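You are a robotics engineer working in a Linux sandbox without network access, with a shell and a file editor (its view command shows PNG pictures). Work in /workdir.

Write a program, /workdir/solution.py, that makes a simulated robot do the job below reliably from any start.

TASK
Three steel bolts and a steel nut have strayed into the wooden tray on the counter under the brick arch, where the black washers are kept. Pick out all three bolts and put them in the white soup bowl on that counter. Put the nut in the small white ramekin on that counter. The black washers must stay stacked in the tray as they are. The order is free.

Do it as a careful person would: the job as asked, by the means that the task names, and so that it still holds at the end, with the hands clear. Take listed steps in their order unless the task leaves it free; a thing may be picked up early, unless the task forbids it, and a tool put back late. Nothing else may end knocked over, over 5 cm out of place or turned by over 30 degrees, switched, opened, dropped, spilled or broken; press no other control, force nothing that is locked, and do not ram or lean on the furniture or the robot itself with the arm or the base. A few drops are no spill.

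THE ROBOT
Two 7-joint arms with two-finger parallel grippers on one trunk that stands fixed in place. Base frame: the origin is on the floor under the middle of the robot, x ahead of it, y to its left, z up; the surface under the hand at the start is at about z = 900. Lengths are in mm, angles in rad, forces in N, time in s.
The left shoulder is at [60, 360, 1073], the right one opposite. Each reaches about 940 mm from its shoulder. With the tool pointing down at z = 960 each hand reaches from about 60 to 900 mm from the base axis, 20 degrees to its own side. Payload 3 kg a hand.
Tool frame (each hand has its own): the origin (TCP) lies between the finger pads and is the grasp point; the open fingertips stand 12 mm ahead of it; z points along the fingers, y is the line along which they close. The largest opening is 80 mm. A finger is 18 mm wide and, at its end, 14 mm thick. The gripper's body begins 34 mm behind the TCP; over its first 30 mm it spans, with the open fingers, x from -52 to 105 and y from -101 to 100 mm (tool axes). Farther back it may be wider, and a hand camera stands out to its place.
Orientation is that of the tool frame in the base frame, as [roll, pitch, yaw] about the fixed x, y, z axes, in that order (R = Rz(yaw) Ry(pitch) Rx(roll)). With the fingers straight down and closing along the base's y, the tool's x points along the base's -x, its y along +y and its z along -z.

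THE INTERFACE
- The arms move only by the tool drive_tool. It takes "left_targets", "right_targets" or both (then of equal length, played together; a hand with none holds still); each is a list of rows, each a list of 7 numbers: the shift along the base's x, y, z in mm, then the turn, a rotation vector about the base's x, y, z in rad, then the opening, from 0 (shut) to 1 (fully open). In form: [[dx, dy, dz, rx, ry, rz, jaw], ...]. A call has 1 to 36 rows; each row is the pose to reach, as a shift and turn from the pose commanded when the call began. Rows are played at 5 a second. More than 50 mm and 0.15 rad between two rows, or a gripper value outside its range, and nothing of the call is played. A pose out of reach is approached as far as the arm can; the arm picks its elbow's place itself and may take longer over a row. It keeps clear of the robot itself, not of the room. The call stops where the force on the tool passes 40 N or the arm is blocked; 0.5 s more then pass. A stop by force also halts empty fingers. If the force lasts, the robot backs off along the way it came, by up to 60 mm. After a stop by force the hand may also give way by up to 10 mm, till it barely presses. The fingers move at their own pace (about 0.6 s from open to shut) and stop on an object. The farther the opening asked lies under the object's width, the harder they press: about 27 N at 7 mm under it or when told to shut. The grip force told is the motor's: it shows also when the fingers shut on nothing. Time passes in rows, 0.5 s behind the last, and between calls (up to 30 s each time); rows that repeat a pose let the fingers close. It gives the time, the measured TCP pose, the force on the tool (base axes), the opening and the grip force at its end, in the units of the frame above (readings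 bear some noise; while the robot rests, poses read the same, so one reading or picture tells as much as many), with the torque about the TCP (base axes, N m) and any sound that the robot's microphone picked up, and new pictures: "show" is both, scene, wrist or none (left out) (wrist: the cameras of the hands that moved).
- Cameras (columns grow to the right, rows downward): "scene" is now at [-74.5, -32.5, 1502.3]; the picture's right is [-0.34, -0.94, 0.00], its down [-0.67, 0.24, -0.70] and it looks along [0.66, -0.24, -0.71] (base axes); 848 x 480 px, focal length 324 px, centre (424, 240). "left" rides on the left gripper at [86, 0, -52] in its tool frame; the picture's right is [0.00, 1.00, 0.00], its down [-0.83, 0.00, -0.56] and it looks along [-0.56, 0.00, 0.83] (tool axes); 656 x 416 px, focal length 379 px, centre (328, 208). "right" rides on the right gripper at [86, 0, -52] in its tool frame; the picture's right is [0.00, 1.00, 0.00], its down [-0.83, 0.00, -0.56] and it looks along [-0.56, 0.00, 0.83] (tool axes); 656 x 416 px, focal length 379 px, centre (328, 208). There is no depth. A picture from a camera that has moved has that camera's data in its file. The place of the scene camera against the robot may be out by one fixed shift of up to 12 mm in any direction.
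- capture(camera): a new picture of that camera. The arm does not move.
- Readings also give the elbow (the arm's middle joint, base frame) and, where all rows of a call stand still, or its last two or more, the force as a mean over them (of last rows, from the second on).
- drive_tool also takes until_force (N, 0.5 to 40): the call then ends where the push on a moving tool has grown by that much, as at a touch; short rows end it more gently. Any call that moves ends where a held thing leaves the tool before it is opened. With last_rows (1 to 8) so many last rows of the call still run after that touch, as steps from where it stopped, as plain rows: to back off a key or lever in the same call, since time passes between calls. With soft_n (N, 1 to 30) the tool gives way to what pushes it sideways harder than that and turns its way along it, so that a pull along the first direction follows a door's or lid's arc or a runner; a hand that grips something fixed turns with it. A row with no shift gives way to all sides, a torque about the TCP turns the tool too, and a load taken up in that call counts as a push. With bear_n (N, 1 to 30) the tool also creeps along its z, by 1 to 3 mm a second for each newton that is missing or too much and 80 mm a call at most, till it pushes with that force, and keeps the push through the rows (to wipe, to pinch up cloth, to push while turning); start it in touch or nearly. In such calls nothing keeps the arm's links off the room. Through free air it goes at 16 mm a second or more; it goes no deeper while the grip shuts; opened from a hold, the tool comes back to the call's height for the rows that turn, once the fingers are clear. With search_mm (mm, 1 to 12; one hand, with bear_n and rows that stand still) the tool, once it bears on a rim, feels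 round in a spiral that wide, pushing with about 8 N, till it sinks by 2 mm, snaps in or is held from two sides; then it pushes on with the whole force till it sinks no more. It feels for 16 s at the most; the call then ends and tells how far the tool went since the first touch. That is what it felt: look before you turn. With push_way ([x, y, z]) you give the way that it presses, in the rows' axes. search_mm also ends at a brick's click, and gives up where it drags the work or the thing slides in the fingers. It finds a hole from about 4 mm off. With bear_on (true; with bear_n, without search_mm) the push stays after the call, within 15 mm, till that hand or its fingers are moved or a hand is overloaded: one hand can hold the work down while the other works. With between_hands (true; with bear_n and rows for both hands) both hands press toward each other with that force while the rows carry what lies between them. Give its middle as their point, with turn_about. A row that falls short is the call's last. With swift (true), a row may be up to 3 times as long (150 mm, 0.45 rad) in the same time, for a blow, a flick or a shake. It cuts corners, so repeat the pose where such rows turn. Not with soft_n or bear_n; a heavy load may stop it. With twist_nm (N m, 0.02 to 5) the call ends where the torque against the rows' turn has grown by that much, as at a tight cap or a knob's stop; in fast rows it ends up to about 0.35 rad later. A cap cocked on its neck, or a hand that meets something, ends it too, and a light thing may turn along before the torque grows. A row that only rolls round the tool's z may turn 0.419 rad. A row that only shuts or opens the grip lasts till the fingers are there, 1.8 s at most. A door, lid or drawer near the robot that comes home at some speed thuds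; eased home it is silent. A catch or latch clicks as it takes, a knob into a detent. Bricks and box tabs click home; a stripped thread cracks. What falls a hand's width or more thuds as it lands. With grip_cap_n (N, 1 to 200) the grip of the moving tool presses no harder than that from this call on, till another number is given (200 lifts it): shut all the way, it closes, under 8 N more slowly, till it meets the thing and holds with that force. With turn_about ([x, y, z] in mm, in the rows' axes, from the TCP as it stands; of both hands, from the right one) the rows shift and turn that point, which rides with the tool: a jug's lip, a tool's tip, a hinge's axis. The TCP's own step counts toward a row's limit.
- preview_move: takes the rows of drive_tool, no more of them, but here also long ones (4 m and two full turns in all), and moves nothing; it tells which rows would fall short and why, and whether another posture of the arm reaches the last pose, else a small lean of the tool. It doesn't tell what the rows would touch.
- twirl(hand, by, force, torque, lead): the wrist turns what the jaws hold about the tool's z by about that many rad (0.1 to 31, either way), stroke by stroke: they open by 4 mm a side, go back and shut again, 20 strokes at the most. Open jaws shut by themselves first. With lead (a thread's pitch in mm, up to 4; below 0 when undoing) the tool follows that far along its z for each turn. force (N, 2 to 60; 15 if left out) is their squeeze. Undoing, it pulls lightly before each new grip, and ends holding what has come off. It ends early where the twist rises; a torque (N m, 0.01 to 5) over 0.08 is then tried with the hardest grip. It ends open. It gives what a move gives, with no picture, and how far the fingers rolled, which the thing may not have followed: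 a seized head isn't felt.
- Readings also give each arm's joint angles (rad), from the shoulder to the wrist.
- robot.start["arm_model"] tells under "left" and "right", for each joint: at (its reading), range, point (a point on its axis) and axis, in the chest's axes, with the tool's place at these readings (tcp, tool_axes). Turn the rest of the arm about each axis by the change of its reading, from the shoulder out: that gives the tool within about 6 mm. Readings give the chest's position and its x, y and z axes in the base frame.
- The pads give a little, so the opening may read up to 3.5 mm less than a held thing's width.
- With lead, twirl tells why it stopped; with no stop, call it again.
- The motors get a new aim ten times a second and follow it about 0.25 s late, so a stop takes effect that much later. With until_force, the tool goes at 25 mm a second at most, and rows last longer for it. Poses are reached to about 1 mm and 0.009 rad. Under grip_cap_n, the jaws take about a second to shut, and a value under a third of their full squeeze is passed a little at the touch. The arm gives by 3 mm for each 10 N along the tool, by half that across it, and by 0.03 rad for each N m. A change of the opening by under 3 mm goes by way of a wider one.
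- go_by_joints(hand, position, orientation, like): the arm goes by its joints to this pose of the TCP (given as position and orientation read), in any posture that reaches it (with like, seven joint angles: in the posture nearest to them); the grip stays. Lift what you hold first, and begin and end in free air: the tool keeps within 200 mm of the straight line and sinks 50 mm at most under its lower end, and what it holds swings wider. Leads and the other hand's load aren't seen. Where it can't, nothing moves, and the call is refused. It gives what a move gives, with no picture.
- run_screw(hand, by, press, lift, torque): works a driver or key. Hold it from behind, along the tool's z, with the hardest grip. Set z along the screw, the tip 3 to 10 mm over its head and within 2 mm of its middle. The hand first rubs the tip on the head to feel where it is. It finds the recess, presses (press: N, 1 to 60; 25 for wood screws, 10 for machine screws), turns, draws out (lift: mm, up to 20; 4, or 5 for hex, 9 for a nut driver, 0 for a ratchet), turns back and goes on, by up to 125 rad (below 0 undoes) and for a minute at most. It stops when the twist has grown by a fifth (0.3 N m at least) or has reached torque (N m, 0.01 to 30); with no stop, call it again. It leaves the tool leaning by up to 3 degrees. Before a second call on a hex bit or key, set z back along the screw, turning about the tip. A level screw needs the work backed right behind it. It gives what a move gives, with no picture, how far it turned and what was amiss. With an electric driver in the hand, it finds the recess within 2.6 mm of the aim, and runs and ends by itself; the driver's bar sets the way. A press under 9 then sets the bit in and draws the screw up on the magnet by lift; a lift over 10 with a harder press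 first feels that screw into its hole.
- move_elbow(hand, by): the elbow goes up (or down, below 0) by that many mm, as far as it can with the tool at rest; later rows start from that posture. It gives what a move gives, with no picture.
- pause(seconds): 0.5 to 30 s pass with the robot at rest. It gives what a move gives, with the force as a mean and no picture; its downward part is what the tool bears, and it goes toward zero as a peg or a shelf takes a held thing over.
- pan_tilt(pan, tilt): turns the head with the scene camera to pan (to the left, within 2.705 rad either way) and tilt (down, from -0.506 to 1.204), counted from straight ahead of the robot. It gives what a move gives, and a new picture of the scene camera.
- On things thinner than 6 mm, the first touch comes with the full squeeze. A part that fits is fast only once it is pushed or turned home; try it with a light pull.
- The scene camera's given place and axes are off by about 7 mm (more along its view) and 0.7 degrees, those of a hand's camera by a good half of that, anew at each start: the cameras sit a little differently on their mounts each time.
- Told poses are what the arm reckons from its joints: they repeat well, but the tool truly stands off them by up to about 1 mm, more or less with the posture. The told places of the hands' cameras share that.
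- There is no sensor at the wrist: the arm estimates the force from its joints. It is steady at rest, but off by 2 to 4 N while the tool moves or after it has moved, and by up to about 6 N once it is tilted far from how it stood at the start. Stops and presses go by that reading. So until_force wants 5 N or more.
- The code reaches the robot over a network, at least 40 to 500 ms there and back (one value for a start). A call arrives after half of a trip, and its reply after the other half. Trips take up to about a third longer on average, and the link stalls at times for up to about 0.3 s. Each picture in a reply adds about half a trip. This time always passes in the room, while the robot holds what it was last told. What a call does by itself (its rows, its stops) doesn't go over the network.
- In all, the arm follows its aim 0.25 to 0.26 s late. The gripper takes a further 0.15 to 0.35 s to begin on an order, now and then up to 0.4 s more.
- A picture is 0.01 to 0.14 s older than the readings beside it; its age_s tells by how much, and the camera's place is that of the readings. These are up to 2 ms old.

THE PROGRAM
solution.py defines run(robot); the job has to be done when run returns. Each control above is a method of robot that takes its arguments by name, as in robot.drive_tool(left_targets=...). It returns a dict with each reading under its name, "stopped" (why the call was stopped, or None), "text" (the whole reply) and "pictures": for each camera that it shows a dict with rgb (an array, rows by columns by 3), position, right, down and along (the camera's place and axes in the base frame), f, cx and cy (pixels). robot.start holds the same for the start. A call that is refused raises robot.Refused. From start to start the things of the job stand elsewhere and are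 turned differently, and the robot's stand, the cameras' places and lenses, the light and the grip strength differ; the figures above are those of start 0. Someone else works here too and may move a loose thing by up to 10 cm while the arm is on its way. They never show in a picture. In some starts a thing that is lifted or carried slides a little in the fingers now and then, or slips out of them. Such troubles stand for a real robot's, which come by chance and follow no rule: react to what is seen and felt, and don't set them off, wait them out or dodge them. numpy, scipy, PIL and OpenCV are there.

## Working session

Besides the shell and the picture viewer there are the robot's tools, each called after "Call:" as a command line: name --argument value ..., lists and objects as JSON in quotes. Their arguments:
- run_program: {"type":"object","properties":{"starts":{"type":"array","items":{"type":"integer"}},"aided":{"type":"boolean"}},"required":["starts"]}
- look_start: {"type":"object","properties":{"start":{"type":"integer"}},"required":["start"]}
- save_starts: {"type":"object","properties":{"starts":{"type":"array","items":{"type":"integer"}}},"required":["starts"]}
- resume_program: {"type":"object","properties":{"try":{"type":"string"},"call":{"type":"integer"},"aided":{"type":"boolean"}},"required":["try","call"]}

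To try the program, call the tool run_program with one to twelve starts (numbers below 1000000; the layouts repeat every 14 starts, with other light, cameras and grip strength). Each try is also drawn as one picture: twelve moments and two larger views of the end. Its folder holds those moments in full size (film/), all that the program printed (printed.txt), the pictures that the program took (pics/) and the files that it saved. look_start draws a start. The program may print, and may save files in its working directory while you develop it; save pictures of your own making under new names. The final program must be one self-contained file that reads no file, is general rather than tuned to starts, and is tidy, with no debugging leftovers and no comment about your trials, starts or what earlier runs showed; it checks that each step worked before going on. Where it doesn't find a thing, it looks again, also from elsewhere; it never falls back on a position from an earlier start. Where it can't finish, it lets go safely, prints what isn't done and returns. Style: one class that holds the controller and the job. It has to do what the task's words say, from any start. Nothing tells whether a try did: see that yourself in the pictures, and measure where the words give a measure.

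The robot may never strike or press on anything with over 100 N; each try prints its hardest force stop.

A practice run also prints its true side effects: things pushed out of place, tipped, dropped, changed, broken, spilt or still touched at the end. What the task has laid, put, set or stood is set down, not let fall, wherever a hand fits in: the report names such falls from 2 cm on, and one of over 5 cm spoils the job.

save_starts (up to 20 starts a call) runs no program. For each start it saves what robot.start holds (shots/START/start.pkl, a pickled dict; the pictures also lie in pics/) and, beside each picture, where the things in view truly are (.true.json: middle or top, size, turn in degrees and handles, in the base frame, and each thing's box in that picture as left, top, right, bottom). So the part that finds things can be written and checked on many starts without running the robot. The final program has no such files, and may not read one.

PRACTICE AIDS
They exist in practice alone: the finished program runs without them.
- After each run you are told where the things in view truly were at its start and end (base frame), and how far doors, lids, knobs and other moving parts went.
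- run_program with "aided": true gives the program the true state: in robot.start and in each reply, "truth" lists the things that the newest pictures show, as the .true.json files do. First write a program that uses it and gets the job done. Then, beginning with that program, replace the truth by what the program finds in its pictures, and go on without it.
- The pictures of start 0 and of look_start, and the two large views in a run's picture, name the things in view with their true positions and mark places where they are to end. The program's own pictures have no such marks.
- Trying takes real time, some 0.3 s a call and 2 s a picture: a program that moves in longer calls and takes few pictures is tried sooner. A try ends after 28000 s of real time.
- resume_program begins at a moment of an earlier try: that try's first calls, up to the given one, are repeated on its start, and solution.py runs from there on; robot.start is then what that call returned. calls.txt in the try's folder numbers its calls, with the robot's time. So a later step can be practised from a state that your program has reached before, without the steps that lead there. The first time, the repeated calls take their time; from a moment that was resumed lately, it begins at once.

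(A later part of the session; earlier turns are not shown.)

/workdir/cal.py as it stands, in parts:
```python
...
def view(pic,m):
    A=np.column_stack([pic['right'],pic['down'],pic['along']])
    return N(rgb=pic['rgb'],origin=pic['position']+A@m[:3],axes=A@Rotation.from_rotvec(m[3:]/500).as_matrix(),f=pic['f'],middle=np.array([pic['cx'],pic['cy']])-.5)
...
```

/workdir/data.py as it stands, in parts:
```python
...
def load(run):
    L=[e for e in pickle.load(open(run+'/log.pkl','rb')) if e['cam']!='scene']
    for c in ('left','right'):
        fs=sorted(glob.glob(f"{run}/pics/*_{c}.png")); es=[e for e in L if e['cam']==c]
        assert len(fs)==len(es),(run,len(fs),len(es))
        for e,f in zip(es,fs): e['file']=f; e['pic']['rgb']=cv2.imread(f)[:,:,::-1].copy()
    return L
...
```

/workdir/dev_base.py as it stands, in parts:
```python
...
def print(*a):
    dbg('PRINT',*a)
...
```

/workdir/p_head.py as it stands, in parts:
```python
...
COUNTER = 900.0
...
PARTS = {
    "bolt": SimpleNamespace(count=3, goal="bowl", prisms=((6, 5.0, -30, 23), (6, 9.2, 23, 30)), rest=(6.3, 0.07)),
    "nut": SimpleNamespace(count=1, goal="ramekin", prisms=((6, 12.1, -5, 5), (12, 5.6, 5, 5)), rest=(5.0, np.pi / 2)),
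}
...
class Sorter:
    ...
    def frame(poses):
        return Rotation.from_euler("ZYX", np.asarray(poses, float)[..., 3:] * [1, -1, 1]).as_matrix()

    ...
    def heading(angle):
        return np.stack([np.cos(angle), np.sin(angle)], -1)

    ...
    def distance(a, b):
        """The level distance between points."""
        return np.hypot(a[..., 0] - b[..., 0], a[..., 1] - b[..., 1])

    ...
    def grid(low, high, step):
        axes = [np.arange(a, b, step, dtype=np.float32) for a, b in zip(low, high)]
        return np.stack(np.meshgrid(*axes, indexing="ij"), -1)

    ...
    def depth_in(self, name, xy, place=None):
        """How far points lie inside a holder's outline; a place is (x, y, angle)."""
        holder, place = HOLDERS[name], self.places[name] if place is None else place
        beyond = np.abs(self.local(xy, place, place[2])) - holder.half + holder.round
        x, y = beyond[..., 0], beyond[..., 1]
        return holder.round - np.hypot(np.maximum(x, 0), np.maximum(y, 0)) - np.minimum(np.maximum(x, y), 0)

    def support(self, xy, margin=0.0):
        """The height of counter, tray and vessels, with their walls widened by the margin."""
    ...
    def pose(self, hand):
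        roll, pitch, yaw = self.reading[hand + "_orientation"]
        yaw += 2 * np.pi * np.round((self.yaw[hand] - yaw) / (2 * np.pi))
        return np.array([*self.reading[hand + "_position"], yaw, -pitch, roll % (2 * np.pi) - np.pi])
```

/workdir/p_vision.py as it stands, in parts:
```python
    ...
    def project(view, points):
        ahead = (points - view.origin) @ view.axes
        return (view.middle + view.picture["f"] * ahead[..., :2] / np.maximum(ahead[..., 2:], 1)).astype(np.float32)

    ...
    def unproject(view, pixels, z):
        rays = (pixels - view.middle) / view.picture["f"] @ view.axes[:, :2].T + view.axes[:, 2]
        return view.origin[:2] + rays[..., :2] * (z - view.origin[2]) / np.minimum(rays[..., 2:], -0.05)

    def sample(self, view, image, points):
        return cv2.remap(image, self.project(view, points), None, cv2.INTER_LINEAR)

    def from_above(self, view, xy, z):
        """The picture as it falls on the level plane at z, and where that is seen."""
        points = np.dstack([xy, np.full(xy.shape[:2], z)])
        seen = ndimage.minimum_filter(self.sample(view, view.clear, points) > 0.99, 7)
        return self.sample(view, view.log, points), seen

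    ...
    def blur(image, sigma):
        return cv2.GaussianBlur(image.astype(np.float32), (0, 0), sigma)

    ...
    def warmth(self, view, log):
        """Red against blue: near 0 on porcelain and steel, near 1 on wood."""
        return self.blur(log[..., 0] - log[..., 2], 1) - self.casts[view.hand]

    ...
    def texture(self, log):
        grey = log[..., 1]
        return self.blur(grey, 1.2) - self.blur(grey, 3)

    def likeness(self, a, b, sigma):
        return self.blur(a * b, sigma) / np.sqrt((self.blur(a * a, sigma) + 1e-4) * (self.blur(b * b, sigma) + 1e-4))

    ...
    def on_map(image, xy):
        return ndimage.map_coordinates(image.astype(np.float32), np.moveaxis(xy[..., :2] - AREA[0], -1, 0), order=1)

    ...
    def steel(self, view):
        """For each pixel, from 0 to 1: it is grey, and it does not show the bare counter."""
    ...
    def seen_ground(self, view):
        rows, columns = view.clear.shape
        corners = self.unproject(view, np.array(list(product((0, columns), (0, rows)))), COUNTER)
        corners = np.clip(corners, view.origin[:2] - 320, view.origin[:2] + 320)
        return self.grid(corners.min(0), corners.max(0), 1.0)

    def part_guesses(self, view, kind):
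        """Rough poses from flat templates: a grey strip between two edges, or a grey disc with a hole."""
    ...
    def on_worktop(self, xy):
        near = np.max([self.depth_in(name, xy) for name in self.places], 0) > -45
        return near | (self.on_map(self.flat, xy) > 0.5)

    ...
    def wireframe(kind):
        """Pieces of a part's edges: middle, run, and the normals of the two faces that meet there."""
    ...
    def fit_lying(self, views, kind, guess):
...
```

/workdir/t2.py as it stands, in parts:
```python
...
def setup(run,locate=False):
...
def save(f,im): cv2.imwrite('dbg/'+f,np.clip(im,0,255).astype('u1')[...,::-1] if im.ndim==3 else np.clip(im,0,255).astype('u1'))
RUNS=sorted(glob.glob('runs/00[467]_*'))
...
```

```bash
cd /workdir && cat dev_base.py dev_aided.py dev_t.py data.py t2.py t3.py t3s.py mont.py; ls runs
```

```text
import pickle, time, traceback, builtins
DBG=[]
def dbg(*a):
    DBG.append(' '.join(str(x) for x in a).replace('np.float64','').replace('array',''))
def print(*a):
    dbg('PRINT',*a)
class Proxy:
    def __init__(s, robot):
        s.r=robot; s.start=robot.start; s.Refused=robot.Refused; s.log=[]; s.last=robot.start; s.n=0
        s.rec(robot.start)
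    def rec(s,rep):
        if 'left_position' in rep: s.last=rep
        s.truth=rep.get('truth')
        for c,p in rep.get('pictures',{}).items():
            s.log.append(dict(n=s.n,cam=c,pic={k:v for k,v in p.items() if k!='rgb'},truth=rep.get('truth'),reading={k:v for k,v in s.last.items() if k not in('pictures','text','truth','arm_model')}))
    def __getattr__(s,name):
        def f(**kw):
            rep=getattr(s.r,name)(**kw); s.n+=1; s.rec(rep)
            if name=='drive_tool':
                h='left' if 'left_targets' in kw else 'right'
                extra=[l.replace('the force on the tool changed by as much as was asked','TOUCH').split('; the commanded')[0] for l in rep['text'].split('\n') if not l.startswith(('left_','right_','chest','head','time','taken')) and 'joints allow' not in l]
                dbg('   [%d t=%s]'%(s.n,rep['time_s']),h[0],len(kw[h+'_targets']),rep[h+'_position'],rep[h+'_orientation'],rep[h+'_ft_force'],rep[h+'_width'],rep[h+'_finger_force'],' | '.join(extra)[:260])
            return rep
        return f
def dev_run(robot,cls):
    np.set_printoptions(suppress=True,linewidth=200)
    p=Proxy(robot)
    try: cls(p).work()
    finally:
        pickle.dump(p.log,open('log.pkl','wb')); open('debug.txt','w').write('\n'.join(DBG)+'\n')
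class Aided(Sorter):
    prev=None
    def look(s,hand):
        rep=s.robot.capture(camera=hand)
        T=[t for t in rep['truth'] if 'size' in t and t['name'] in ('bolt','nut','soup bowl','ramekin','fruit tray','tap washer')]
        cur=[(t['name'],tuple(map(int,t['centre'])),int(t['yaw']),t['tilt']) for t in T]
        if s.prev:
            ch=[c for c in cur if not any(c[0]==p[0] and np.linalg.norm(np.subtract(c[1],p[1]))<2 for p in s.prev)]
            if ch: dbg('TRUTH [%d]'%(s.robot.n),hand,'held' if hand!='scene' and s.holding(hand) else '',ch)
        s.prev=(s.prev or [])+cur
        s.parts=[]
        for t in T:
            c=np.array(t['centre'])
            if t['name']=='fruit tray':
                if s.tray is None: s.edge=c[0]-213
                s.tray=np.array([*c[:2],np.radians(t['yaw'])])
            if t['name']=='tap washer': s.washers=c[:2]
            if t['name']=='soup bowl': s.vessels['bowl']=c[:2]
            if t['name']=='ramekin': s.vessels['ramekin']=c[:2]
            if t['name'] in PARTS and not any(s.holding(h) and np.linalg.norm(s.pose(h)[:3]-c)<40 for h in HANDS):
                a=np.radians(t['yaw']+(180 if t['name']=='bolt' else 90)); a=(a+np.pi)%(2*np.pi)-np.pi
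                s.parts.append(SimpleNamespace(kind=t['name'],centre=c,angle=a))
    def free_room(s,xy):
        r=np.minimum(xy[:,0]-s.edge,-s.tray_depth(xy))
        for n,c in s.vessels.items(): r=np.minimum(r,np.linalg.norm(xy-c,axis=1)-VESSELS[n].radius)
        return r
    def choose(s,part):
        t=time.process_time(); p,r=super().choose(part)
        dbg('choose',part.kind,part.centre,p and (p.hand,p.pose.round(2),p.opening,round(p.cost,1)),r,round(time.process_time()-t,1)); return p,r
def run(robot): dev_run(robot,Aided)
class T(Aided):
    def work(s):
        rng=np.random.default_rng(int(s.reading['left_position'][0]*10))
        s.survey()
        def shots(h,c,heights):
            s.park(HANDS[h=='left'])
            for z in heights:
                az=np.arctan2(c[1]-SIDE[h]*360,c[0]-60)
                p=s.view_pose(h,np.array([*(c[:2]+rng.uniform(-1,1,2)*(z-60)*.45),905]),COUNTER+z,az+SIDE[h]*rng.uniform(0,1.3),rng.uniform(.1,.5))
                if p is not None:
                    s.travel(h,p,rng.choice([36,80])); s.look(h)
        s.park('right'); s.travel('left',s.view_pose('left',np.array([*s.tray[:2],910]),COUNTER+210,0,.5)); s.look('left')
        todo=list(s.parts); rng.shuffle(todo)
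        for part in todo:
            g=s.pick(part)
            if not g: continue
            h,load,_=g
            now=s.at_height(s.pose(h),978); s.move(h,now,step=15)
            mode=rng.choice(['free','free','free','near','vessel','wall'])
            for k in range(3000):
                xy=np.array([rng.uniform(s.edge+80,s.edge+360),rng.uniform(-520,s.tray[1]+90)])
                az=np.arctan2(xy[1]-SIDE[h]*360,xy[0]-60)
                p=np.array([*xy,978,az+SIDE[h]*rng.uniform(0,1.6),.1,0])
                room=s.free_room(xy[None])[0]; d=s.tray_depth(xy)
                if k==2000: mode='free'
                ok={'free':room>30,'near':0<room<25,'vessel':room<-25 and d<0,'wall':0<d<35}[mode]
                if ok and s.reaches(h,p): break
            s.move(h,s.plan_route(h,now,p,part.kind),p,step=30); s.look(h)
            dbg('DROP',part.kind,mode,p.round(1))
            s.set_fingers(h,36)
            shots(h,p[:3],(170,90,110))
        for h in HANDS:
            s.park(HANDS[h=='left']); s.travel(h,np.array([650,-250 if h=='right' else 50,1180,0,.55,0]),80); s.look(h)
def run(robot): dev_run(robot,T)
import pickle,glob,cv2,numpy as np,os
np.set_printoptions(suppress=True,precision=2,linewidth=200)
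def load(run):
    L=[e for e in pickle.load(open(run+'/log.pkl','rb')) if e['cam']!='scene']
    for c in ('left','right'):
        fs=sorted(glob.glob(f"{run}/pics/*_{c}.png")); es=[e for e in L if e['cam']==c]
        assert len(fs)==len(es),(run,len(fs),len(es))
        for e,f in zip(es,fs): e['file']=f; e['pic']['rgb']=cv2.imread(f)[:,:,::-1].copy()
    return L
def things(e,name): return [t for t in e['truth'] if t['name']==name]
import sys,time
from data import *
src=open('p_head.py').read()+open('p_vision.py').read()+'''
    def holding(self,hand): return 4<self.reading[hand+'_width']<70 and self.reading[hand+'_finger_force']>10
'''
exec(src)
TN={'tray':'fruit tray','bowl':'soup bowl','ramekin':'ramekin'}
def setup(run,locate=False):
    L=load(run); S=Sorter(SimpleNamespace(start={}))
    def mk(e):
        S.reading=e['reading']; v=S.make_view(e['cam'],e['pic']); v.e=e; return v
    n=10 if run<'runs/007' else 8
    f=run.replace('runs/','dbg/')+'.st'
    if os.path.exists(f) and not locate: S.mounts,S.casts,S.flat,S.pattern,S.places=pickle.load(open(f,'rb'))
    else:
        t=time.time(); V=[mk(e) for e in L[:n]]; S.calibrate(V); t1=time.time(); S.map_counter(V); t2=time.time(); o=[]
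        for name in HOLDERS:
            S.locate(V,name); T=[t for e in L[:n] for t in things(e,TN[name])][0]
            o+=[S.debug[0]-[*T['centre'][:2],0],np.array(S.debug[1:])]
        S.clear_holders_from_map()
        print(run[5:],*o,np.array(list(S.casts.values())),np.diff([t,t1,t2,time.time()]).round(),flush=True)
        pickle.dump((S.mounts,S.casts,S.flat,S.pattern.astype('f4'),S.places),open(f,'wb'))
    return S,L,mk,n
def save(f,im): cv2.imwrite('dbg/'+f,np.clip(im,0,255).astype('u1')[...,::-1] if im.ndim==3 else np.clip(im,0,255).astype('u1'))
RUNS=sorted(glob.glob('runs/00[467]_*'))
if __name__=='__main__':
    F=[]
    for run in RUNS:
        S,L,mk,n=setup(run,True); F.append(cv2.resize((S.flat*(160+S.pattern*400))[::-1,::-1],None,fx=1/3,fy=1/3,interpolation=cv2.INTER_AREA))
    save('a.png',np.vstack([np.hstack(F[i:i+3]) for i in (8,11,14)]))
from t2 import *
cv2.setNumThreads(1)
def one(run):
    S,L,mk,n=setup(run); out=[]
    for k,e in enumerate(L):
        if k<n-1: continue
        t=time.time(); v=mk(e); v.steel=S.steel(v); z=S.pose(e['cam'])[2]-900
        for kind in PARTS:
            D=[S.fit_lying([v],kind,g) for g in S.part_guesses(v,kind)]
            T=things(e,kind); used=set()
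            for t_ in T:
                c=np.array(t_['centre']); a=np.radians(t_['yaw'])
                pts=c+np.outer([-1,-.5,0,.5,1],[np.cos(a),np.sin(a),0])*(30 if kind=='bolt' else 12)
                vis=S.sample(v,v.clear,pts[None]).mean()
                ray=c+np.outer(np.linspace(8,60,30),(v.origin-c)/(v.origin-c)[2]); vis*=(S.support(ray)<ray[:,2]).all()
                where=([nm for nm in S.places if S.depth_in(nm,c)>0]+['counter'])[0]
                odd=abs(c[2]-min(S.support(c),906)-PARTS[kind].rest[0])>2.5
                m=[i for i,d in enumerate(D) if S.distance(d.pose,c)<(35 if odd or vis<1 else 9)]; used|=set(m)
                b=max((D[i] for i in m),key=lambda d:d.fit,default=None)
                da=0 if b is None else (np.degrees(b.pose[3]-a)%360-180 if kind=='bolt' else (np.degrees(b.pose[3]-a)+30)%60-30)
                if c[2]<950: out.append(dict(run=run,k=k,kind=kind,true=1,vis=vis,where=where,odd=odd,z=z,dist=np.linalg.norm(c-v.origin),fit=b.fit if b else 0,err=b.pose[:2]-c[:2] if b else np.zeros(2),da=da,c=c))
            for i,d in enumerate(D):
                if i not in used: out.append(dict(run=run,k=k,kind=kind,true=0,fit=d.fit,c=d.pose[:3],z=z,dist=np.linalg.norm(d.pose[:3]-v.origin),where=([nm for nm in S.places if S.depth_in(nm,d.pose)>0]+['counter'])[0],near=min([S.distance(d.pose,np.array(x['centre'])) for x in e['truth'] if x['name'] in('bolt','nut','tap washer')]+[999])))
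    return out
if __name__=='__main__':
    from multiprocessing import Pool
    with Pool(2) as p: pickle.dump(sum(p.map(one,RUNS[3:],1),[]),open('dbg/parts.pkl','wb'))
from t2 import *
O=pickle.load(open('dbg/parts.pkl','rb'))
for kind in PARTS:
    for w in ('tray','counter','bowl','ramekin'):
      for lo,hi in ((0,230),(230,360),(360,560)):
        A=[o for o in O if o['kind']==kind and o['where']==w and lo<o['dist']<hi]
        T=[o for o in A if o['true'] and o['vis']>.99 and not o['odd']]; F=[o for o in A if not o['true']]
        if not T: T=[dict(fit=0,err=np.zeros(2),da=0)]
        print(kind,w,hi,len(T),'miss',sum(o['fit']==0 for o in T),'fit',np.percentile([o['fit'] for o in T if o['fit']] or [0],[0,10,50]),'err',np.percentile([np.linalg.norm(o['err']) for o in T],[50,95,100]),'da',np.percentile([abs(o['da']) for o in T],[90,100]).round(),'false',np.array(sorted([o['fit'] for o in F if o['near']>40])[::-1][:3]),np.array(sorted([o['fit'] for o in F if o['near']<=40])[::-1][:3]))
import sys,cv2,numpy as np
out,cols,scale=sys.argv[1],int(sys.argv[2]),float(sys.argv[3])
ims=[]
for f in sys.argv[4:]:
    im=cv2.imread(f); im=cv2.resize(im,(int(656*scale),int(416*scale)),interpolation=cv2.INTER_AREA)
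    cv2.putText(im,f.split('/')[-1][:-4],(4,16),0,.5,(0,255,0),1); ims.append(im)
while len(ims)%cols: ims.append(ims[0]*0)
cv2.imwrite(out,np.vstack([np.hstack(ims[i:i+cols]) for i in range(0,len(ims),cols)]))
002_start9
003_start0
004_start1
004_start3
004_start9
005_start0
006_start2
006_start4
006_start5
006_start6
006_start7
006_start8
007_start10
007_start11
007_start12
007_start13
007_start14
007_start15
007_start18
007_start22
```

```bash
cd /workdir && ls runs/007_start10/pics | head -60 && python3 mont.py dbg/m.png 3 0.75 $(ls runs/007_start10/pics/*_left.png runs/007_start10/pics/*_right.png | sort | head -12) && OMP_NUM_THREADS=1 python3 t3s.py
```

```text
000_left.json
000_left.png
000_right.json
000_right.png
000_scene.json
000_scene.png
002_left.json
002_left.png
005_right.json
005_right.png
007_right.json
007_right.png
010_right.json
010_right.png
013_left.json
013_left.png
015_left.json
015_left.png
019_left.json
019_left.png
022_left.json
022_left.png
033_left.json
033_left.png
038_left.json
038_left.png
040_left.json
040_left.png
043_left.json
043_left.png
047_right.json
047_right.png
059_right.json
059_right.png
064_right.json
064_right.png
066_right.json
066_right.png
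068_right.json
068_right.png
071_right.json
071_right.png
081_right.json
081_right.png
086_right.json
086_right.png
088_right.json
088_right.png
091_right.json
091_right.png
095_left.json
095_left.png
105_left.json
105_left.png
109_left.json
109_left.png
111_left.json
111_left.png
114_left.json
114_left.png
bolt tray 230 86 miss 0 fit [0.52 0.57 0.7 ] err [0.9  3.4  4.56] da [1. 4.] false [0.42 0.39 0.39] [0.36 0.34 0.32]
bolt tray 360 43 miss 0 fit [0.58 0.68 0.72] err [0.91 2.58 3.3 ] da [2. 3.] false [0.49 0.48 0.33] [0.4  0.38 0.38]
bolt tray 560 27 miss 3 fit [0.58 0.59 0.65] err [0.77 2.4  2.7 ] da [1. 6.] false [0.5  0.48 0.47] [0.45]
bolt counter 230 42 miss 0 fit [0.4  0.42 0.59] err [1.16 6.48 8.77] da [ 2. 30.] false [0.52 0.51 0.49] [0.5  0.48 0.41]
bolt counter 360 22 miss 0 fit [0.4  0.46 0.55] err [1.07 5.38 7.33] da [3. 8.] false [0.58 0.54 0.54] [0.43 0.37 0.37]
bolt counter 560 20 miss 4 fit [0.4  0.43 0.5 ] err [1.55 4.92 7.09] da [  4. 166.] false [0.56 0.55 0.53] [0.5  0.48 0.46]
bolt bowl 230 39 miss 8 fit [0.44 0.52 0.65] err [1.1  7.77 8.25] da [ 15. 180.] false [0.57 0.56 0.52] [0.55 0.51 0.47]
bolt bowl 360 4 miss 1 fit [0.43 0.48 0.67] err [3.64 7.44 7.69] da [6. 9.] false [0.58 0.54 0.53] [0.31]
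bolt bowl 560 4 miss 3 fit [0.69 0.69 0.69] err [0.   5.42 6.37] da [1. 2.] false [0.56 0.53 0.5 ] []
bolt ramekin 230 1 miss 1 fit [0. 0. 0.] err [0. 0. 0.] da [0. 0.] false [0.46 0.46 0.45] [0.42 0.41 0.39]
bolt ramekin 360 1 miss 1 fit [0. 0. 0.] err [0. 0. 0.] da [0. 0.] false [0.46 0.46 0.45] [0.35]
bolt ramekin 560 1 miss 1 fit [0. 0. 0.] err [0. 0. 0.] da [0. 0.] false [0.55 0.54 0.51] []
nut tray 230 45 miss 0 fit [0.55 0.77 0.87] err [0.9  3.7  3.98] da [4. 6.] false [] [0.62 0.62 0.61]
nut tray 360 22 miss 0 fit [0.38 0.82 0.87] err [1.35 4.54 5.76] da [3. 5.] false [0.2  0.18 0.16] [0.64 0.62 0.61]
nut tray 560 9 miss 0 fit [0.88 0.89 0.92] err [1.05 2.01 2.1 ] da [1. 2.] false [0.27] [0.67 0.67 0.66]
nut counter 230 21 miss 0 fit [0.44 0.51 0.71] err [0.73 1.63 1.71] da [6. 6.] false [0.55 0.46 0.45] [0.41 0.39 0.39]
nut counter 360 5 miss 0 fit [0.43 0.43 0.45] err [1.28 2.77 3.  ] da [5. 5.] false [0.47 0.45 0.42] [0.44 0.42 0.41]
nut counter 560 5 miss 0 fit [0.44 0.45 0.5 ] err [2.1  3.24 3.3 ] da [4. 5.] false [0.43 0.41 0.4 ] [0.4  0.36 0.32]
nut bowl 230 1 miss 1 fit [0. 0. 0.] err [0. 0. 0.] da [0. 0.] false [0.43 0.39 0.39] [0.6  0.57 0.49]
nut bowl 360 1 miss 1 fit [0. 0. 0.] err [0. 0. 0.] da [0. 0.] false [0.42 0.38 0.38] [0.56 0.51 0.44]
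nut bowl 560 1 miss 1 fit [0. 0. 0.] err [0. 0. 0.] da [0. 0.] false [0.38 0.38 0.35] [0.55 0.38]
nut ramekin 230 6 miss 0 fit [0.87 0.88 0.95] err [0.67 1.84 2.08] da [3. 4.] false [0.35 0.34 0.33] [0.43 0.39 0.36]
nut ramekin 360 1 miss 1 fit [0. 0. 0.] err [0. 0. 0.] da [0. 0.] false [0.42 0.4  0.38] []
nut ramekin 560 1 miss 1 fit [0. 0. 0.] err [0. 0. 0.] da [0. 0.] false [0.37 0.35 0.34] []
```

View /workdir/dbg/m.png

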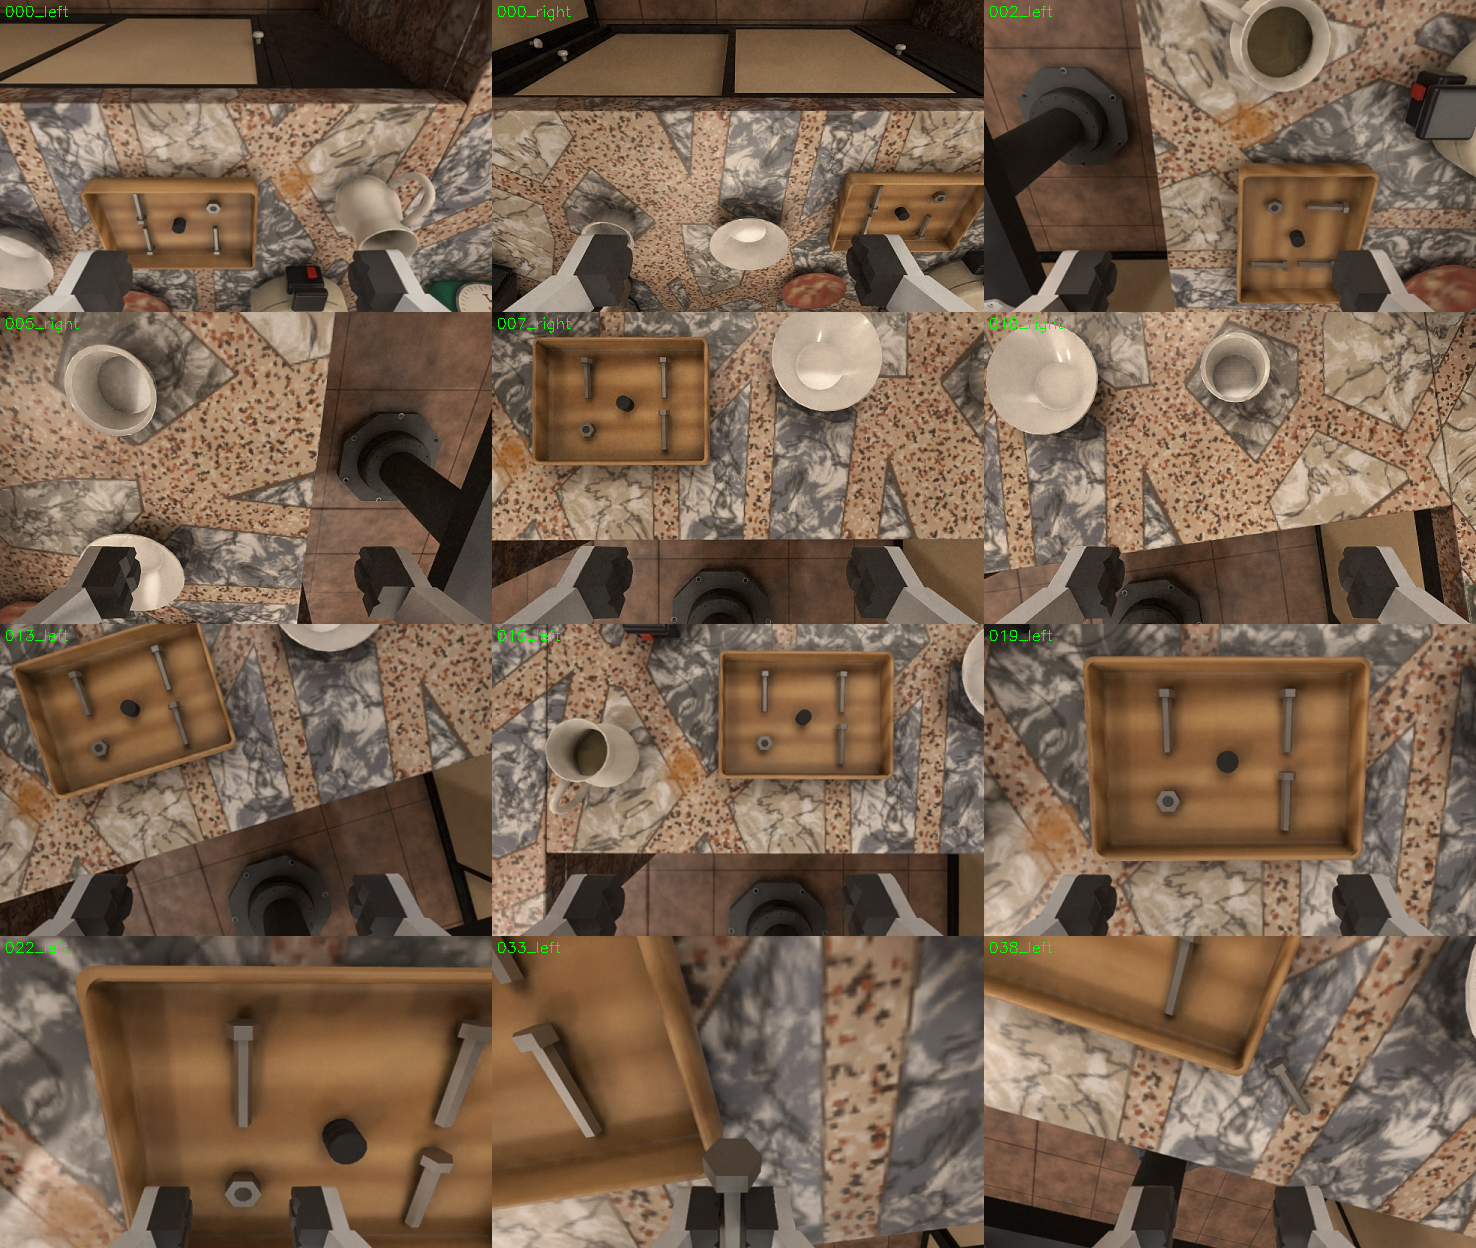

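```bash
cd /workdir && cat > t4.py <<'E'
from t2 import *
O=pickle.load(open('dbg/parts.pkl','rb'))
kind=sys.argv[1]
F=sorted([o for o in O if o['kind']==kind and not o['true'] and o['where']=='counter' and o['dist']<360 and o['near']>40],key=lambda o:-o['fit'])[:12]
T=sorted([o for o in O if o['kind']==kind and o['true'] and o['where']=='counter' and o['dist']<360 and o['vis']>.99 and not o['odd']],key=lambda o:o['fit'])[:12]
cache={}; ims=[]
for o in F+T:
    if o['run'] not in cache: cache={o['run']:setup(o['run'])}
    S,L,mk,n=cache[o['run']]; v=mk(L[o['k']]); st=S.steel(v)
    p=S.project(v,o['c']); r=int(379*50/o['dist'])
    a=cv2.resize(cv2.getRectSubPix(v.picture['rgb'],(2*r,2*r),tuple(map(float,p))),(180,180))
    b=cv2.resize(cv2.getRectSubPix((st*255).astype('u1'),(2*r,2*r),tuple(map(float,p))),(180,180))
    cv2.putText(a,'%s %d %.2f'%(o['run'][-2:],o['k'],o['fit']),(2,12),0,.45,(0,255,0),1)
    ims.append(np.hstack([a,np.dstack([b]*3)]))
save('a.png',np.vstack([np.hstack(ims[i:i+4]) for i in range(0,24,4)]))
E
python3 t4.py bolt
```

```text
(no output)
```

View /workdir/dbg/a.png

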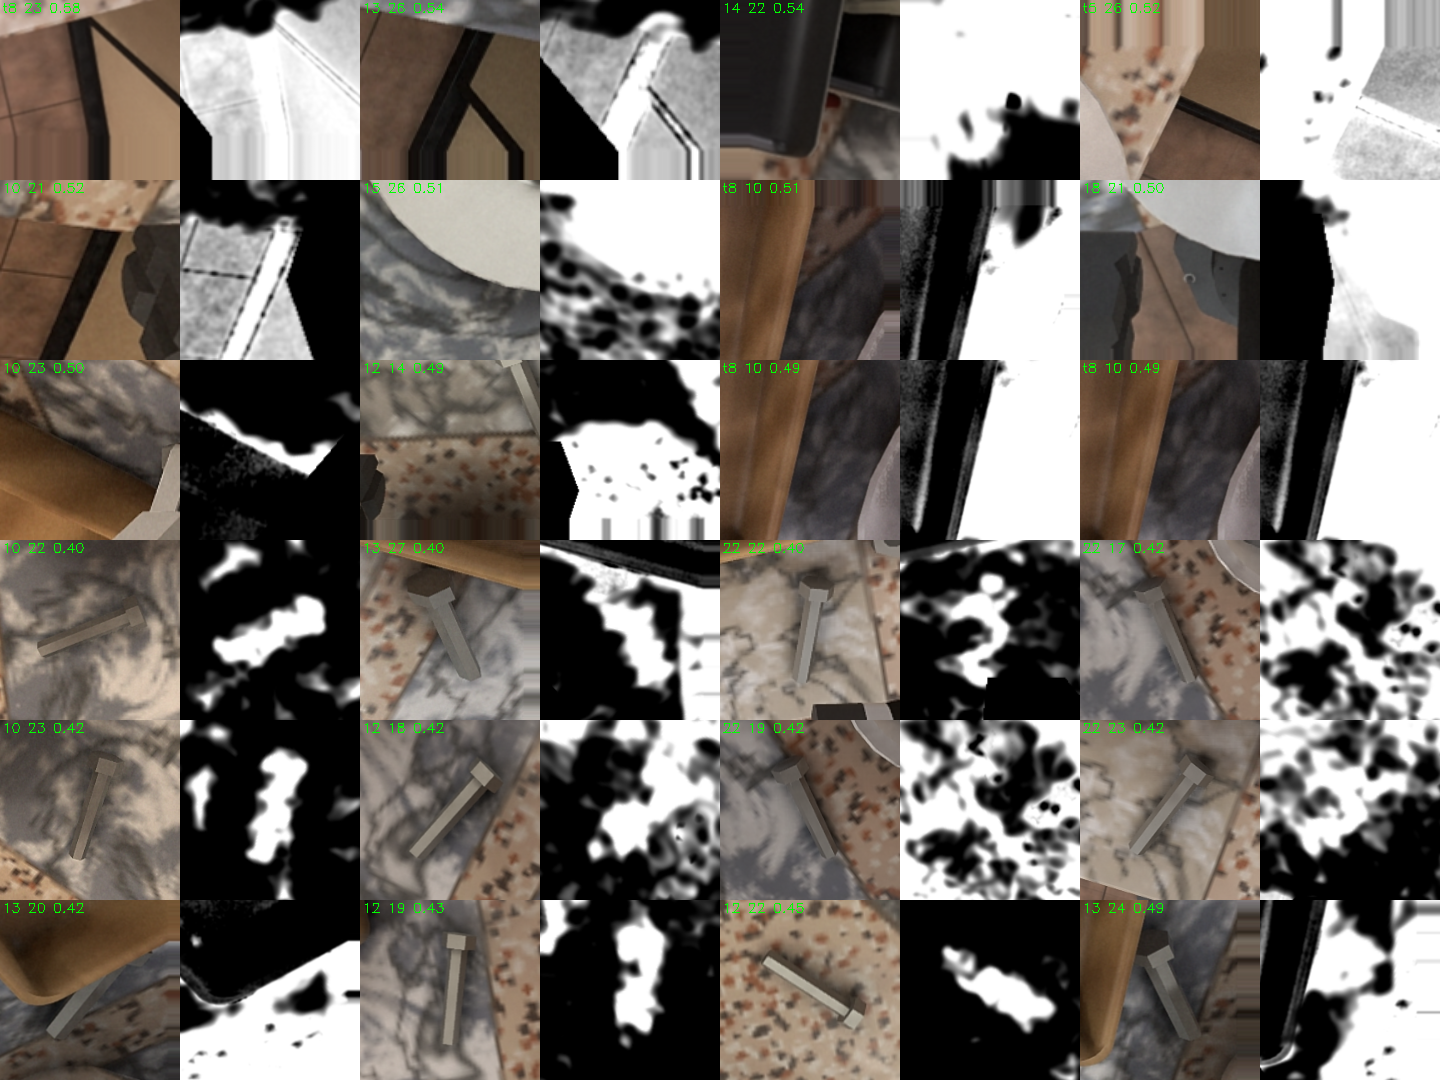

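```bash
cd /workdir && cat > t5.py <<'E'
from t2 import *
O=pickle.load(open('dbg/parts.pkl','rb'))
ims=[];cache={}
for kind,N in (('bolt',8),('nut',4)):
  T=[o for o in O if o['kind']==kind and o['true'] and o['where'] in('tray','bowl') and o['dist']<170 and o['vis']>.99 and not o['odd'] and o['fit']>0]
  for o in T[::len(T)//N][:N]:
    if o['run'] not in cache: cache={o['run']:setup(o['run'])}
    S,L,mk,n=cache[o['run']]; v=mk(L[o['k']]); v.steel=S.steel(v)
    D=[S.fit_lying([v],kind,g) for g in S.part_guesses(v,kind)]
    d=max([d for d in D if S.distance(d.pose,o['c'])<10],key=lambda d:d.fit)
    p=S.project(v,d.pose[:3]); r=int(379*(40 if kind=='bolt' else 22)/o['dist']); sc=360/(2*r)
    a=cv2.resize(cv2.getRectSubPix(v.picture['rgb'],(2*r,2*r),tuple(map(float,p))),(360,360),interpolation=cv2.INTER_CUBIC)
    m,ru,one,oth=S.wireframe(kind); F=S.frame(d.pose); s=(v.origin-d.pose[:3])@F-m
    f=((s*one).sum(1)>0).astype(int)+((s*oth).sum(1)>0)
    for q,k in zip((S.project(v,d.pose[:3]+m@F.T)-p)*sc+179.5,f):
        if k: cv2.circle(a,tuple(int(round(x)) for x in q),1,(0,255,0) if k==1 else (255,0,0),-1)
    cv2.putText(a,'%s %d %.2f'%(o['run'][-2:],o['k'],d.fit),(2,12),0,.45,(0,255,0),1)
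    ims.append(a)
save('a.png',np.vstack([np.hstack(ims[i:i+4]) for i in range(0,12,4)]))
E
python3 t5.py; grep -h -A0 "TRUTH" runs/006_*/debug.txt | head -40
```

```text
TRUTH [28] right held [('bolt', (789, -97, 968), 180, 4)]
--
TRUTH [35] right  [('bolt', (789, -97, 911), 180, 4)]
--
TRUTH [47] left  [('bolt', (718, 131, 912), 179, 4)]
--
TRUTH [58] right held [('bolt', (790, -67, 969), 163, 6)]
--
TRUTH [65] right  [('bolt', (790, -68, 911), -178, 60)]
--
TRUTH [76] left held [('nut', (599, -15, 969), -176, 0)]
--
TRUTH [83] left  [('nut', (600, -15, 905), -176, 0)]
--
TRUTH [94] right held [('nut', (730, -296, 969), 176, 1)]
--
TRUTH [101] right  [('nut', (732, -295, 909), 176, 0)]
--
TRUTH [112] left held [('bolt', (779, -77, 969), 146, 7)]
--
TRUTH [119] left  [('bolt', (782, -84, 911), 180, 60)]
--
TRUTH [5] left  [('fruit tray', (792, 95, 917), 180, 0)]
--
TRUTH [28] left held [('bolt', (641, -172, 970), 180, 4)]
--
TRUTH [35] left  [('bolt', (641, -172, 911), 180, 4)]
--
TRUTH [45] left held [('bolt', (633, -192, 970), 180, 2)]
--
TRUTH [52] left  [('bolt', (639, -192, 911), -179, 4)]
--
TRUTH [62] left held [('nut', (630, 106, 970), -176, 0)]
--
TRUTH [69] left  [('nut', (631, 106, 905), -177, 0)]
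--
TRUTH [80] right held [('nut', (848, -207, 969), 176, 1)]
--
TRUTH [87] right  [('nut', (848, -206, 909), 175, 0)]
--
```

View /workdir/dbg/a.png

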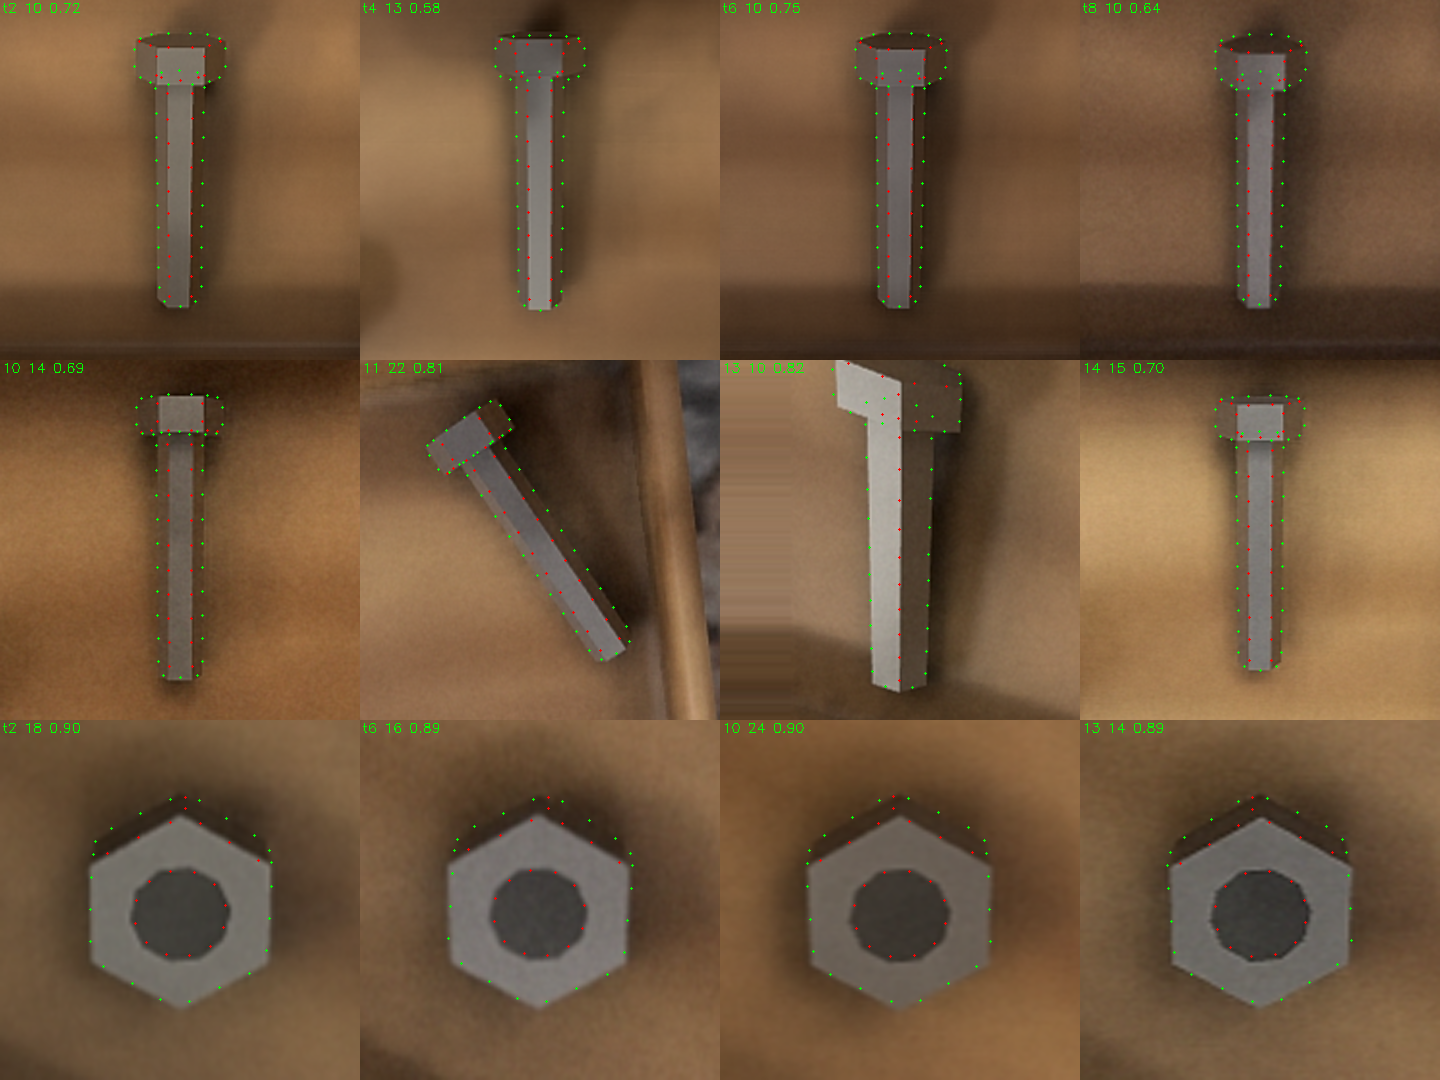

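```bash
cd /workdir && cat > t6.py <<'E'
# scoring variants on cached candidates
from t2 import *
cv2.setNumThreads(1)
class V(Sorter):
    def sharp(s,log,sig,faint,k,wide,post):
        sm=s.blur(log,sig); u,v=cv2.Sobel(sm,-1,0,1,scale=1/8),cv2.Sobel(sm,-1,1,0,scale=1/8)
        uu,uv,vv=(cv2.transform(p,np.full((1,3),1/3)) for p in (u*u,u*v,v*v))
        e=uu+vv
        out=np.dstack([uu-vv,2*uv])/(e+faint**2+k*s.blur(e,wide))[...,None]
        return s.blur(out,post) if post else out
    def sharp2(s,log,sig,faint,wide):
        return s.edges(log-s.blur(log,wide),sig,faint)
    def part_match(self, view, kind, wire, poses):
        middles, runs, one, other = wire
        frames = self.frame(poses)
        sight = (view.origin - poses[:, None, :3]) @ frames - middles
        a,b=(sight * one).sum(-1) > 0,(sight * other).sum(-1) > 0
        up=(a&(frames[:,2]@one.T>.8))|(b&(frames[:,2]@other.T>.8))
        turned = frames.swapaxes(1, 2)
        points = poses[:, None, :3] + middles @ turned
        pixels = self.project(view, points)
        du, dv = np.moveaxis(self.project(view, points + runs @ turned) - pixels, -1, 0)
        length = np.hypot(du, dv) + 1e-6
        edges = cv2.remap(view.edges, pixels, None, cv2.INTER_LINEAR)
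        agreement = (edges[..., 0] * (du * du - dv * dv) - edges[..., 1] * 2 * du * dv) / length ** 2
        weights = np.where(up,1,(a|b)*self.side) * length
        if kind=='bolt': weights*=np.where(np.abs(middles[:,0])>22.9,self.ends,1)
        clear = cv2.remap(view.clear, pixels, None, cv2.INTER_NEAREST)
        outline = (agreement * weights * clear).sum(1) / (weights * (0.6 * clear + 0.4)).sum(1)
        body = poses[:, None, :3] + self.body(kind) @ turned
        grey = self.sample(view, view.steel, body).sum(1) / (self.sample(view, view.clear, body).sum(1) + 0.01)
        return outline * (0.3 + 0.7 * grey)
    def body(self,kind):
        if kind == "bolt": return np.array([(x, 0, 3) for x in np.linspace(-27, 27, 10)])
        return np.column_stack([np.full(8, 5), 8.3 * self.heading(np.arange(8) * np.pi / 4)])
    def shown(s,v,kind,pose):
        b=pose[:3]+s.body(kind)@s.frame(pose).T
        ray=b+np.arange(2,42,2)[:,None,None]*(v.origin-b)/(v.origin-b)[:,2:]
        return ((s.support(ray)<ray[...,2]).all(0)*s.sample(v,v.clear,b[None])[0]).mean()
    def plaus(s,kind,pose):
        b=pose[:3]+s.body(kind)@s.frame(pose).T
        return s.on_worktop(b).all() and (s.support(b,-1)<b[:,2]+3).all()
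    def steel(self, view):
        xy = self.seen_ground(view)
        log, seen = self.from_above(view, xy, COUNTER)
        tex=(self.texture(log)*seen).astype('f4'); pat=self.on_map(self.pattern,xy)
        sh=np.array(cv2.minMaxLoc(cv2.matchTemplate(pat,tex[5:-5,5:-5],cv2.TM_CCORR))[3][::-1])-5
        view.sh=sh
        bare = np.clip(self.likeness(tex, np.roll(pat,-sh,(0,1)), 2.5) * 2.5 - 1.1, 0, 1)
        pixels = self.grid((0, 0), view.clear.shape, 1.0)[..., ::-1]
        cells = (self.unproject(view, pixels, COUNTER) - xy[0, 0]).astype(np.float32)
        bare = cv2.remap(bare, cells[..., 1], cells[..., 0], cv2.INTER_LINEAR)
        view.grey=np.clip((0.6 - self.warmth(view, view.log)) / 0.3, 0, 1)* view.clear
        return view.grey * (1 - bare) 
VAR=eval(open('var.txt').read())
def one(run):
    S,L,mk,n=setup(run); S.__class__=V; S.side=.4; S.ends=1; out=[]
    for k,e in enumerate(L):
        if k<n or e['pic']['position'][2]>1230: continue
        v=mk(e); st=v.steel=S.steel(v); e0=v.edges; C=[]
        S.side=.4; S.ends=1
        for kind in PARTS:
            for g in S.part_guesses(v,kind):
                d=S.fit_lying([v],kind,g)
                if not S.plaus(kind,d.pose) or S.shown(v,kind,d.pose)<.65: continue
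                T=[(S.distance(d.pose,np.array(t['centre'])),t) for t in e['truth'] if t['name'] in('bolt','nut','tap washer')]
                same=min([x for x in T if x[1]['name']==kind],key=lambda x:x[0],default=(999,None)); anyd=min([x[0] for x in T]+[999])
                if same[0]<9 and abs(same[1]['centre'][2]-d.pose[2])<2.5: lab=1
                elif anyd>42: lab=0
                else: continue
                C.append((d,dict(run=run,k=k,kind=kind,true=lab,c=d.pose[:3],tc=same[1] and np.array(same[1]['centre']),sh=v.sh,shown=S.shown(v,kind,d.pose),dist=np.linalg.norm(d.pose[:3]-v.origin),where=([nm for nm in S.places if S.depth_in(nm,d.pose)>0]+['counter'])[0],fits=[],errs=[])))
        for fn,args,S.side,S.ends,bare in VAR if C else []:
            v.edges=getattr(S,fn)(v.log,*args); v.steel=st if bare else v.grey
            for d,o in C:
                r=S.fit_lying([v],d.kind,d.pose); o['fits'].append(r.fit); o['errs'].append(S.distance(r.pose,o['tc']) if o['true'] else 0)
        out+=[o for d,o in C]
    return out
if __name__=='__main__':
    from multiprocessing import Pool
    with Pool(2) as p: O=sum(p.map(one,RUNS[7:],1),[])
    pickle.dump(O,open('dbg/var.pkl','wb'))
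    for kind in PARTS:
        for i,var in enumerate(VAR):
            s=''
            for w in (('tray',),('counter',),('bowl','ramekin')):
                T=[o for o in O if o['kind']==kind and o['where'] in w and o['true'] and o['shown']>.9 and o['dist']<330]; F=[o['fits'][i] for o in O if o['kind']==kind and o['where'] in w and not o['true']]
                s+=' | %s T%s e%s F%s'%(w[0][:4],np.percentile([o['fits'][i] for o in T] or [0],[0,10,50]),np.percentile([o['errs'][i] for o in T] or [0],[95]).round(1),np.sort(F)[::-1][[0,4] if len(F)>4 else slice(1)])
            print(kind,var,s)
E
cat > var.txt <<'E'
[('edges',(1.3,.012),.4,1,1),('edges',(1.3,.012),.4,2,1),('edges',(1.0,.012),.15,2,1),('sharp2',(1.0,.008,3),.15,2,1),('sharp2',(1.0,.008,3),.4,2,1),('sharp2',(1.0,.008,3),.15,2,0),('sharp',(1.0,.01,.5,3,0),.15,2,1)]
E
time OMP_NUM_THREADS=1 python3 t6.py
```

```text
bolt ('edges', (1.3, 0.012), 0.4, 1, 1)  | tray T[0.68 0.74 0.83] e[2.9] F[0.46 0.38] | coun T[0.48 0.54 0.68] e[6.5] F[0.61 0.54] | bowl T[0.43 0.56 0.7 ] e[7.] F[0.39]
bolt ('edges', (1.3, 0.012), 0.4, 2, 1)  | tray T[0.65 0.7  0.8 ] e[2.8] F[0.47 0.32] | coun T[0.44 0.51 0.64] e[6.8] F[0.52 0.48] | bowl T[0.39 0.52 0.67] e[10.6] F[0.39]
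bolt ('edges', (1.0, 0.012), 0.15, 2, 1)  | tray T[0.66 0.74 0.86] e[2.9] F[0.42 0.38] | coun T[0.52 0.59 0.72] e[6.3] F[0.58 0.53] | bowl T[0.45 0.58 0.73] e[8.2] F[0.45]
bolt ('sharp2', (1.0, 0.008, 3), 0.15, 2, 1)  | tray T[0.56 0.69 0.83] e[3.1] F[0.33 0.27] | coun T[0.46 0.58 0.68] e[5.6] F[0.56 0.51] | bowl T[0.41 0.51 0.63] e[5.3] F[0.42]
bolt ('sharp2', (1.0, 0.008, 3), 0.4, 2, 1)  | tray T[0.58 0.67 0.77] e[3.] F[0.29 0.23] | coun T[0.47 0.57 0.66] e[2.6] F[0.51 0.45] | bowl T[0.35 0.57 0.66] e[6.3] F[0.38]
bolt ('sharp2', (1.0, 0.008, 3), 0.15, 2, 0)  | tray T[0.56 0.69 0.83] e[3.] F[0.33 0.28] | coun T[0.55 0.63 0.75] e[5.5] F[0.59 0.53] | bowl T[0.4  0.47 0.63] e[5.9] F[0.42]
bolt ('sharp', (1.0, 0.01, 0.5, 3, 0), 0.15, 2, 1)  | tray T[0.52 0.59 0.69] e[2.9] F[0.29 0.27] | coun T[0.32 0.42 0.56] e[7.] F[0.4  0.39] | bowl T[0.34 0.41 0.54] e[10.3] F[0.26]
nut ('edges', (1.3, 0.012), 0.4, 1, 1)  | tray T[0.37 0.89 0.92] e[4.1] F[0.24] | coun T[0.43 0.45 0.72] e[2.1] F[0.47 0.42] | bowl T[0.95 0.96 0.97] e[0.7] F[0.28]
nut ('edges', (1.3, 0.012), 0.4, 2, 1)  | tray T[0.37 0.89 0.92] e[4.1] F[0.24] | coun T[0.43 0.45 0.72] e[2.1] F[0.47 0.42] | bowl T[0.95 0.96 0.97] e[0.6] F[0.28]
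nut ('edges', (1.0, 0.012), 0.15, 2, 1)  | tray T[0.35 0.89 0.96] e[4.3] F[0.27] | coun T[0.46 0.47 0.77] e[2.] F[0.53 0.43] | bowl T[0.96 0.97 0.97] e[0.6] F[0.32]
nut ('sharp2', (1.0, 0.008, 3), 0.15, 2, 1)  | tray T[0.82 0.86 0.92] e[4.] F[0.16] | coun T[0.48 0.49 0.76] e[2.1] F[0.41 0.37] | bowl T[0.94 0.94 0.95] e[0.6] F[0.29]
nut ('sharp2', (1.0, 0.008, 3), 0.4, 2, 1)  | tray T[0.78 0.81 0.9 ] e[4.1] F[0.14] | coun T[0.47 0.49 0.74] e[2.1] F[0.4  0.36] | bowl T[0.93 0.93 0.94] e[0.6] F[0.26]
nut ('sharp2', (1.0, 0.008, 3), 0.15, 2, 0)  | tray T[0.82 0.85 0.92] e[4.1] F[0.16] | coun T[0.52 0.53 0.77] e[2.1] F[0.49 0.42] | bowl T[0.94 0.94 0.95] e[0.7] F[0.29]
nut ('sharp', (1.0, 0.01, 0.5, 3, 0), 0.15, 2, 1)  | tray T[0.26 0.73 0.8 ] e[4.2] F[0.21] | coun T[0.36 0.37 0.59] e[1.9] F[0.36 0.31] | bowl T[0.81 0.82 0.82] e[0.7] F[0.23]
real	4m21.558s
user	7m24.039s
sys	0m0.935s
```

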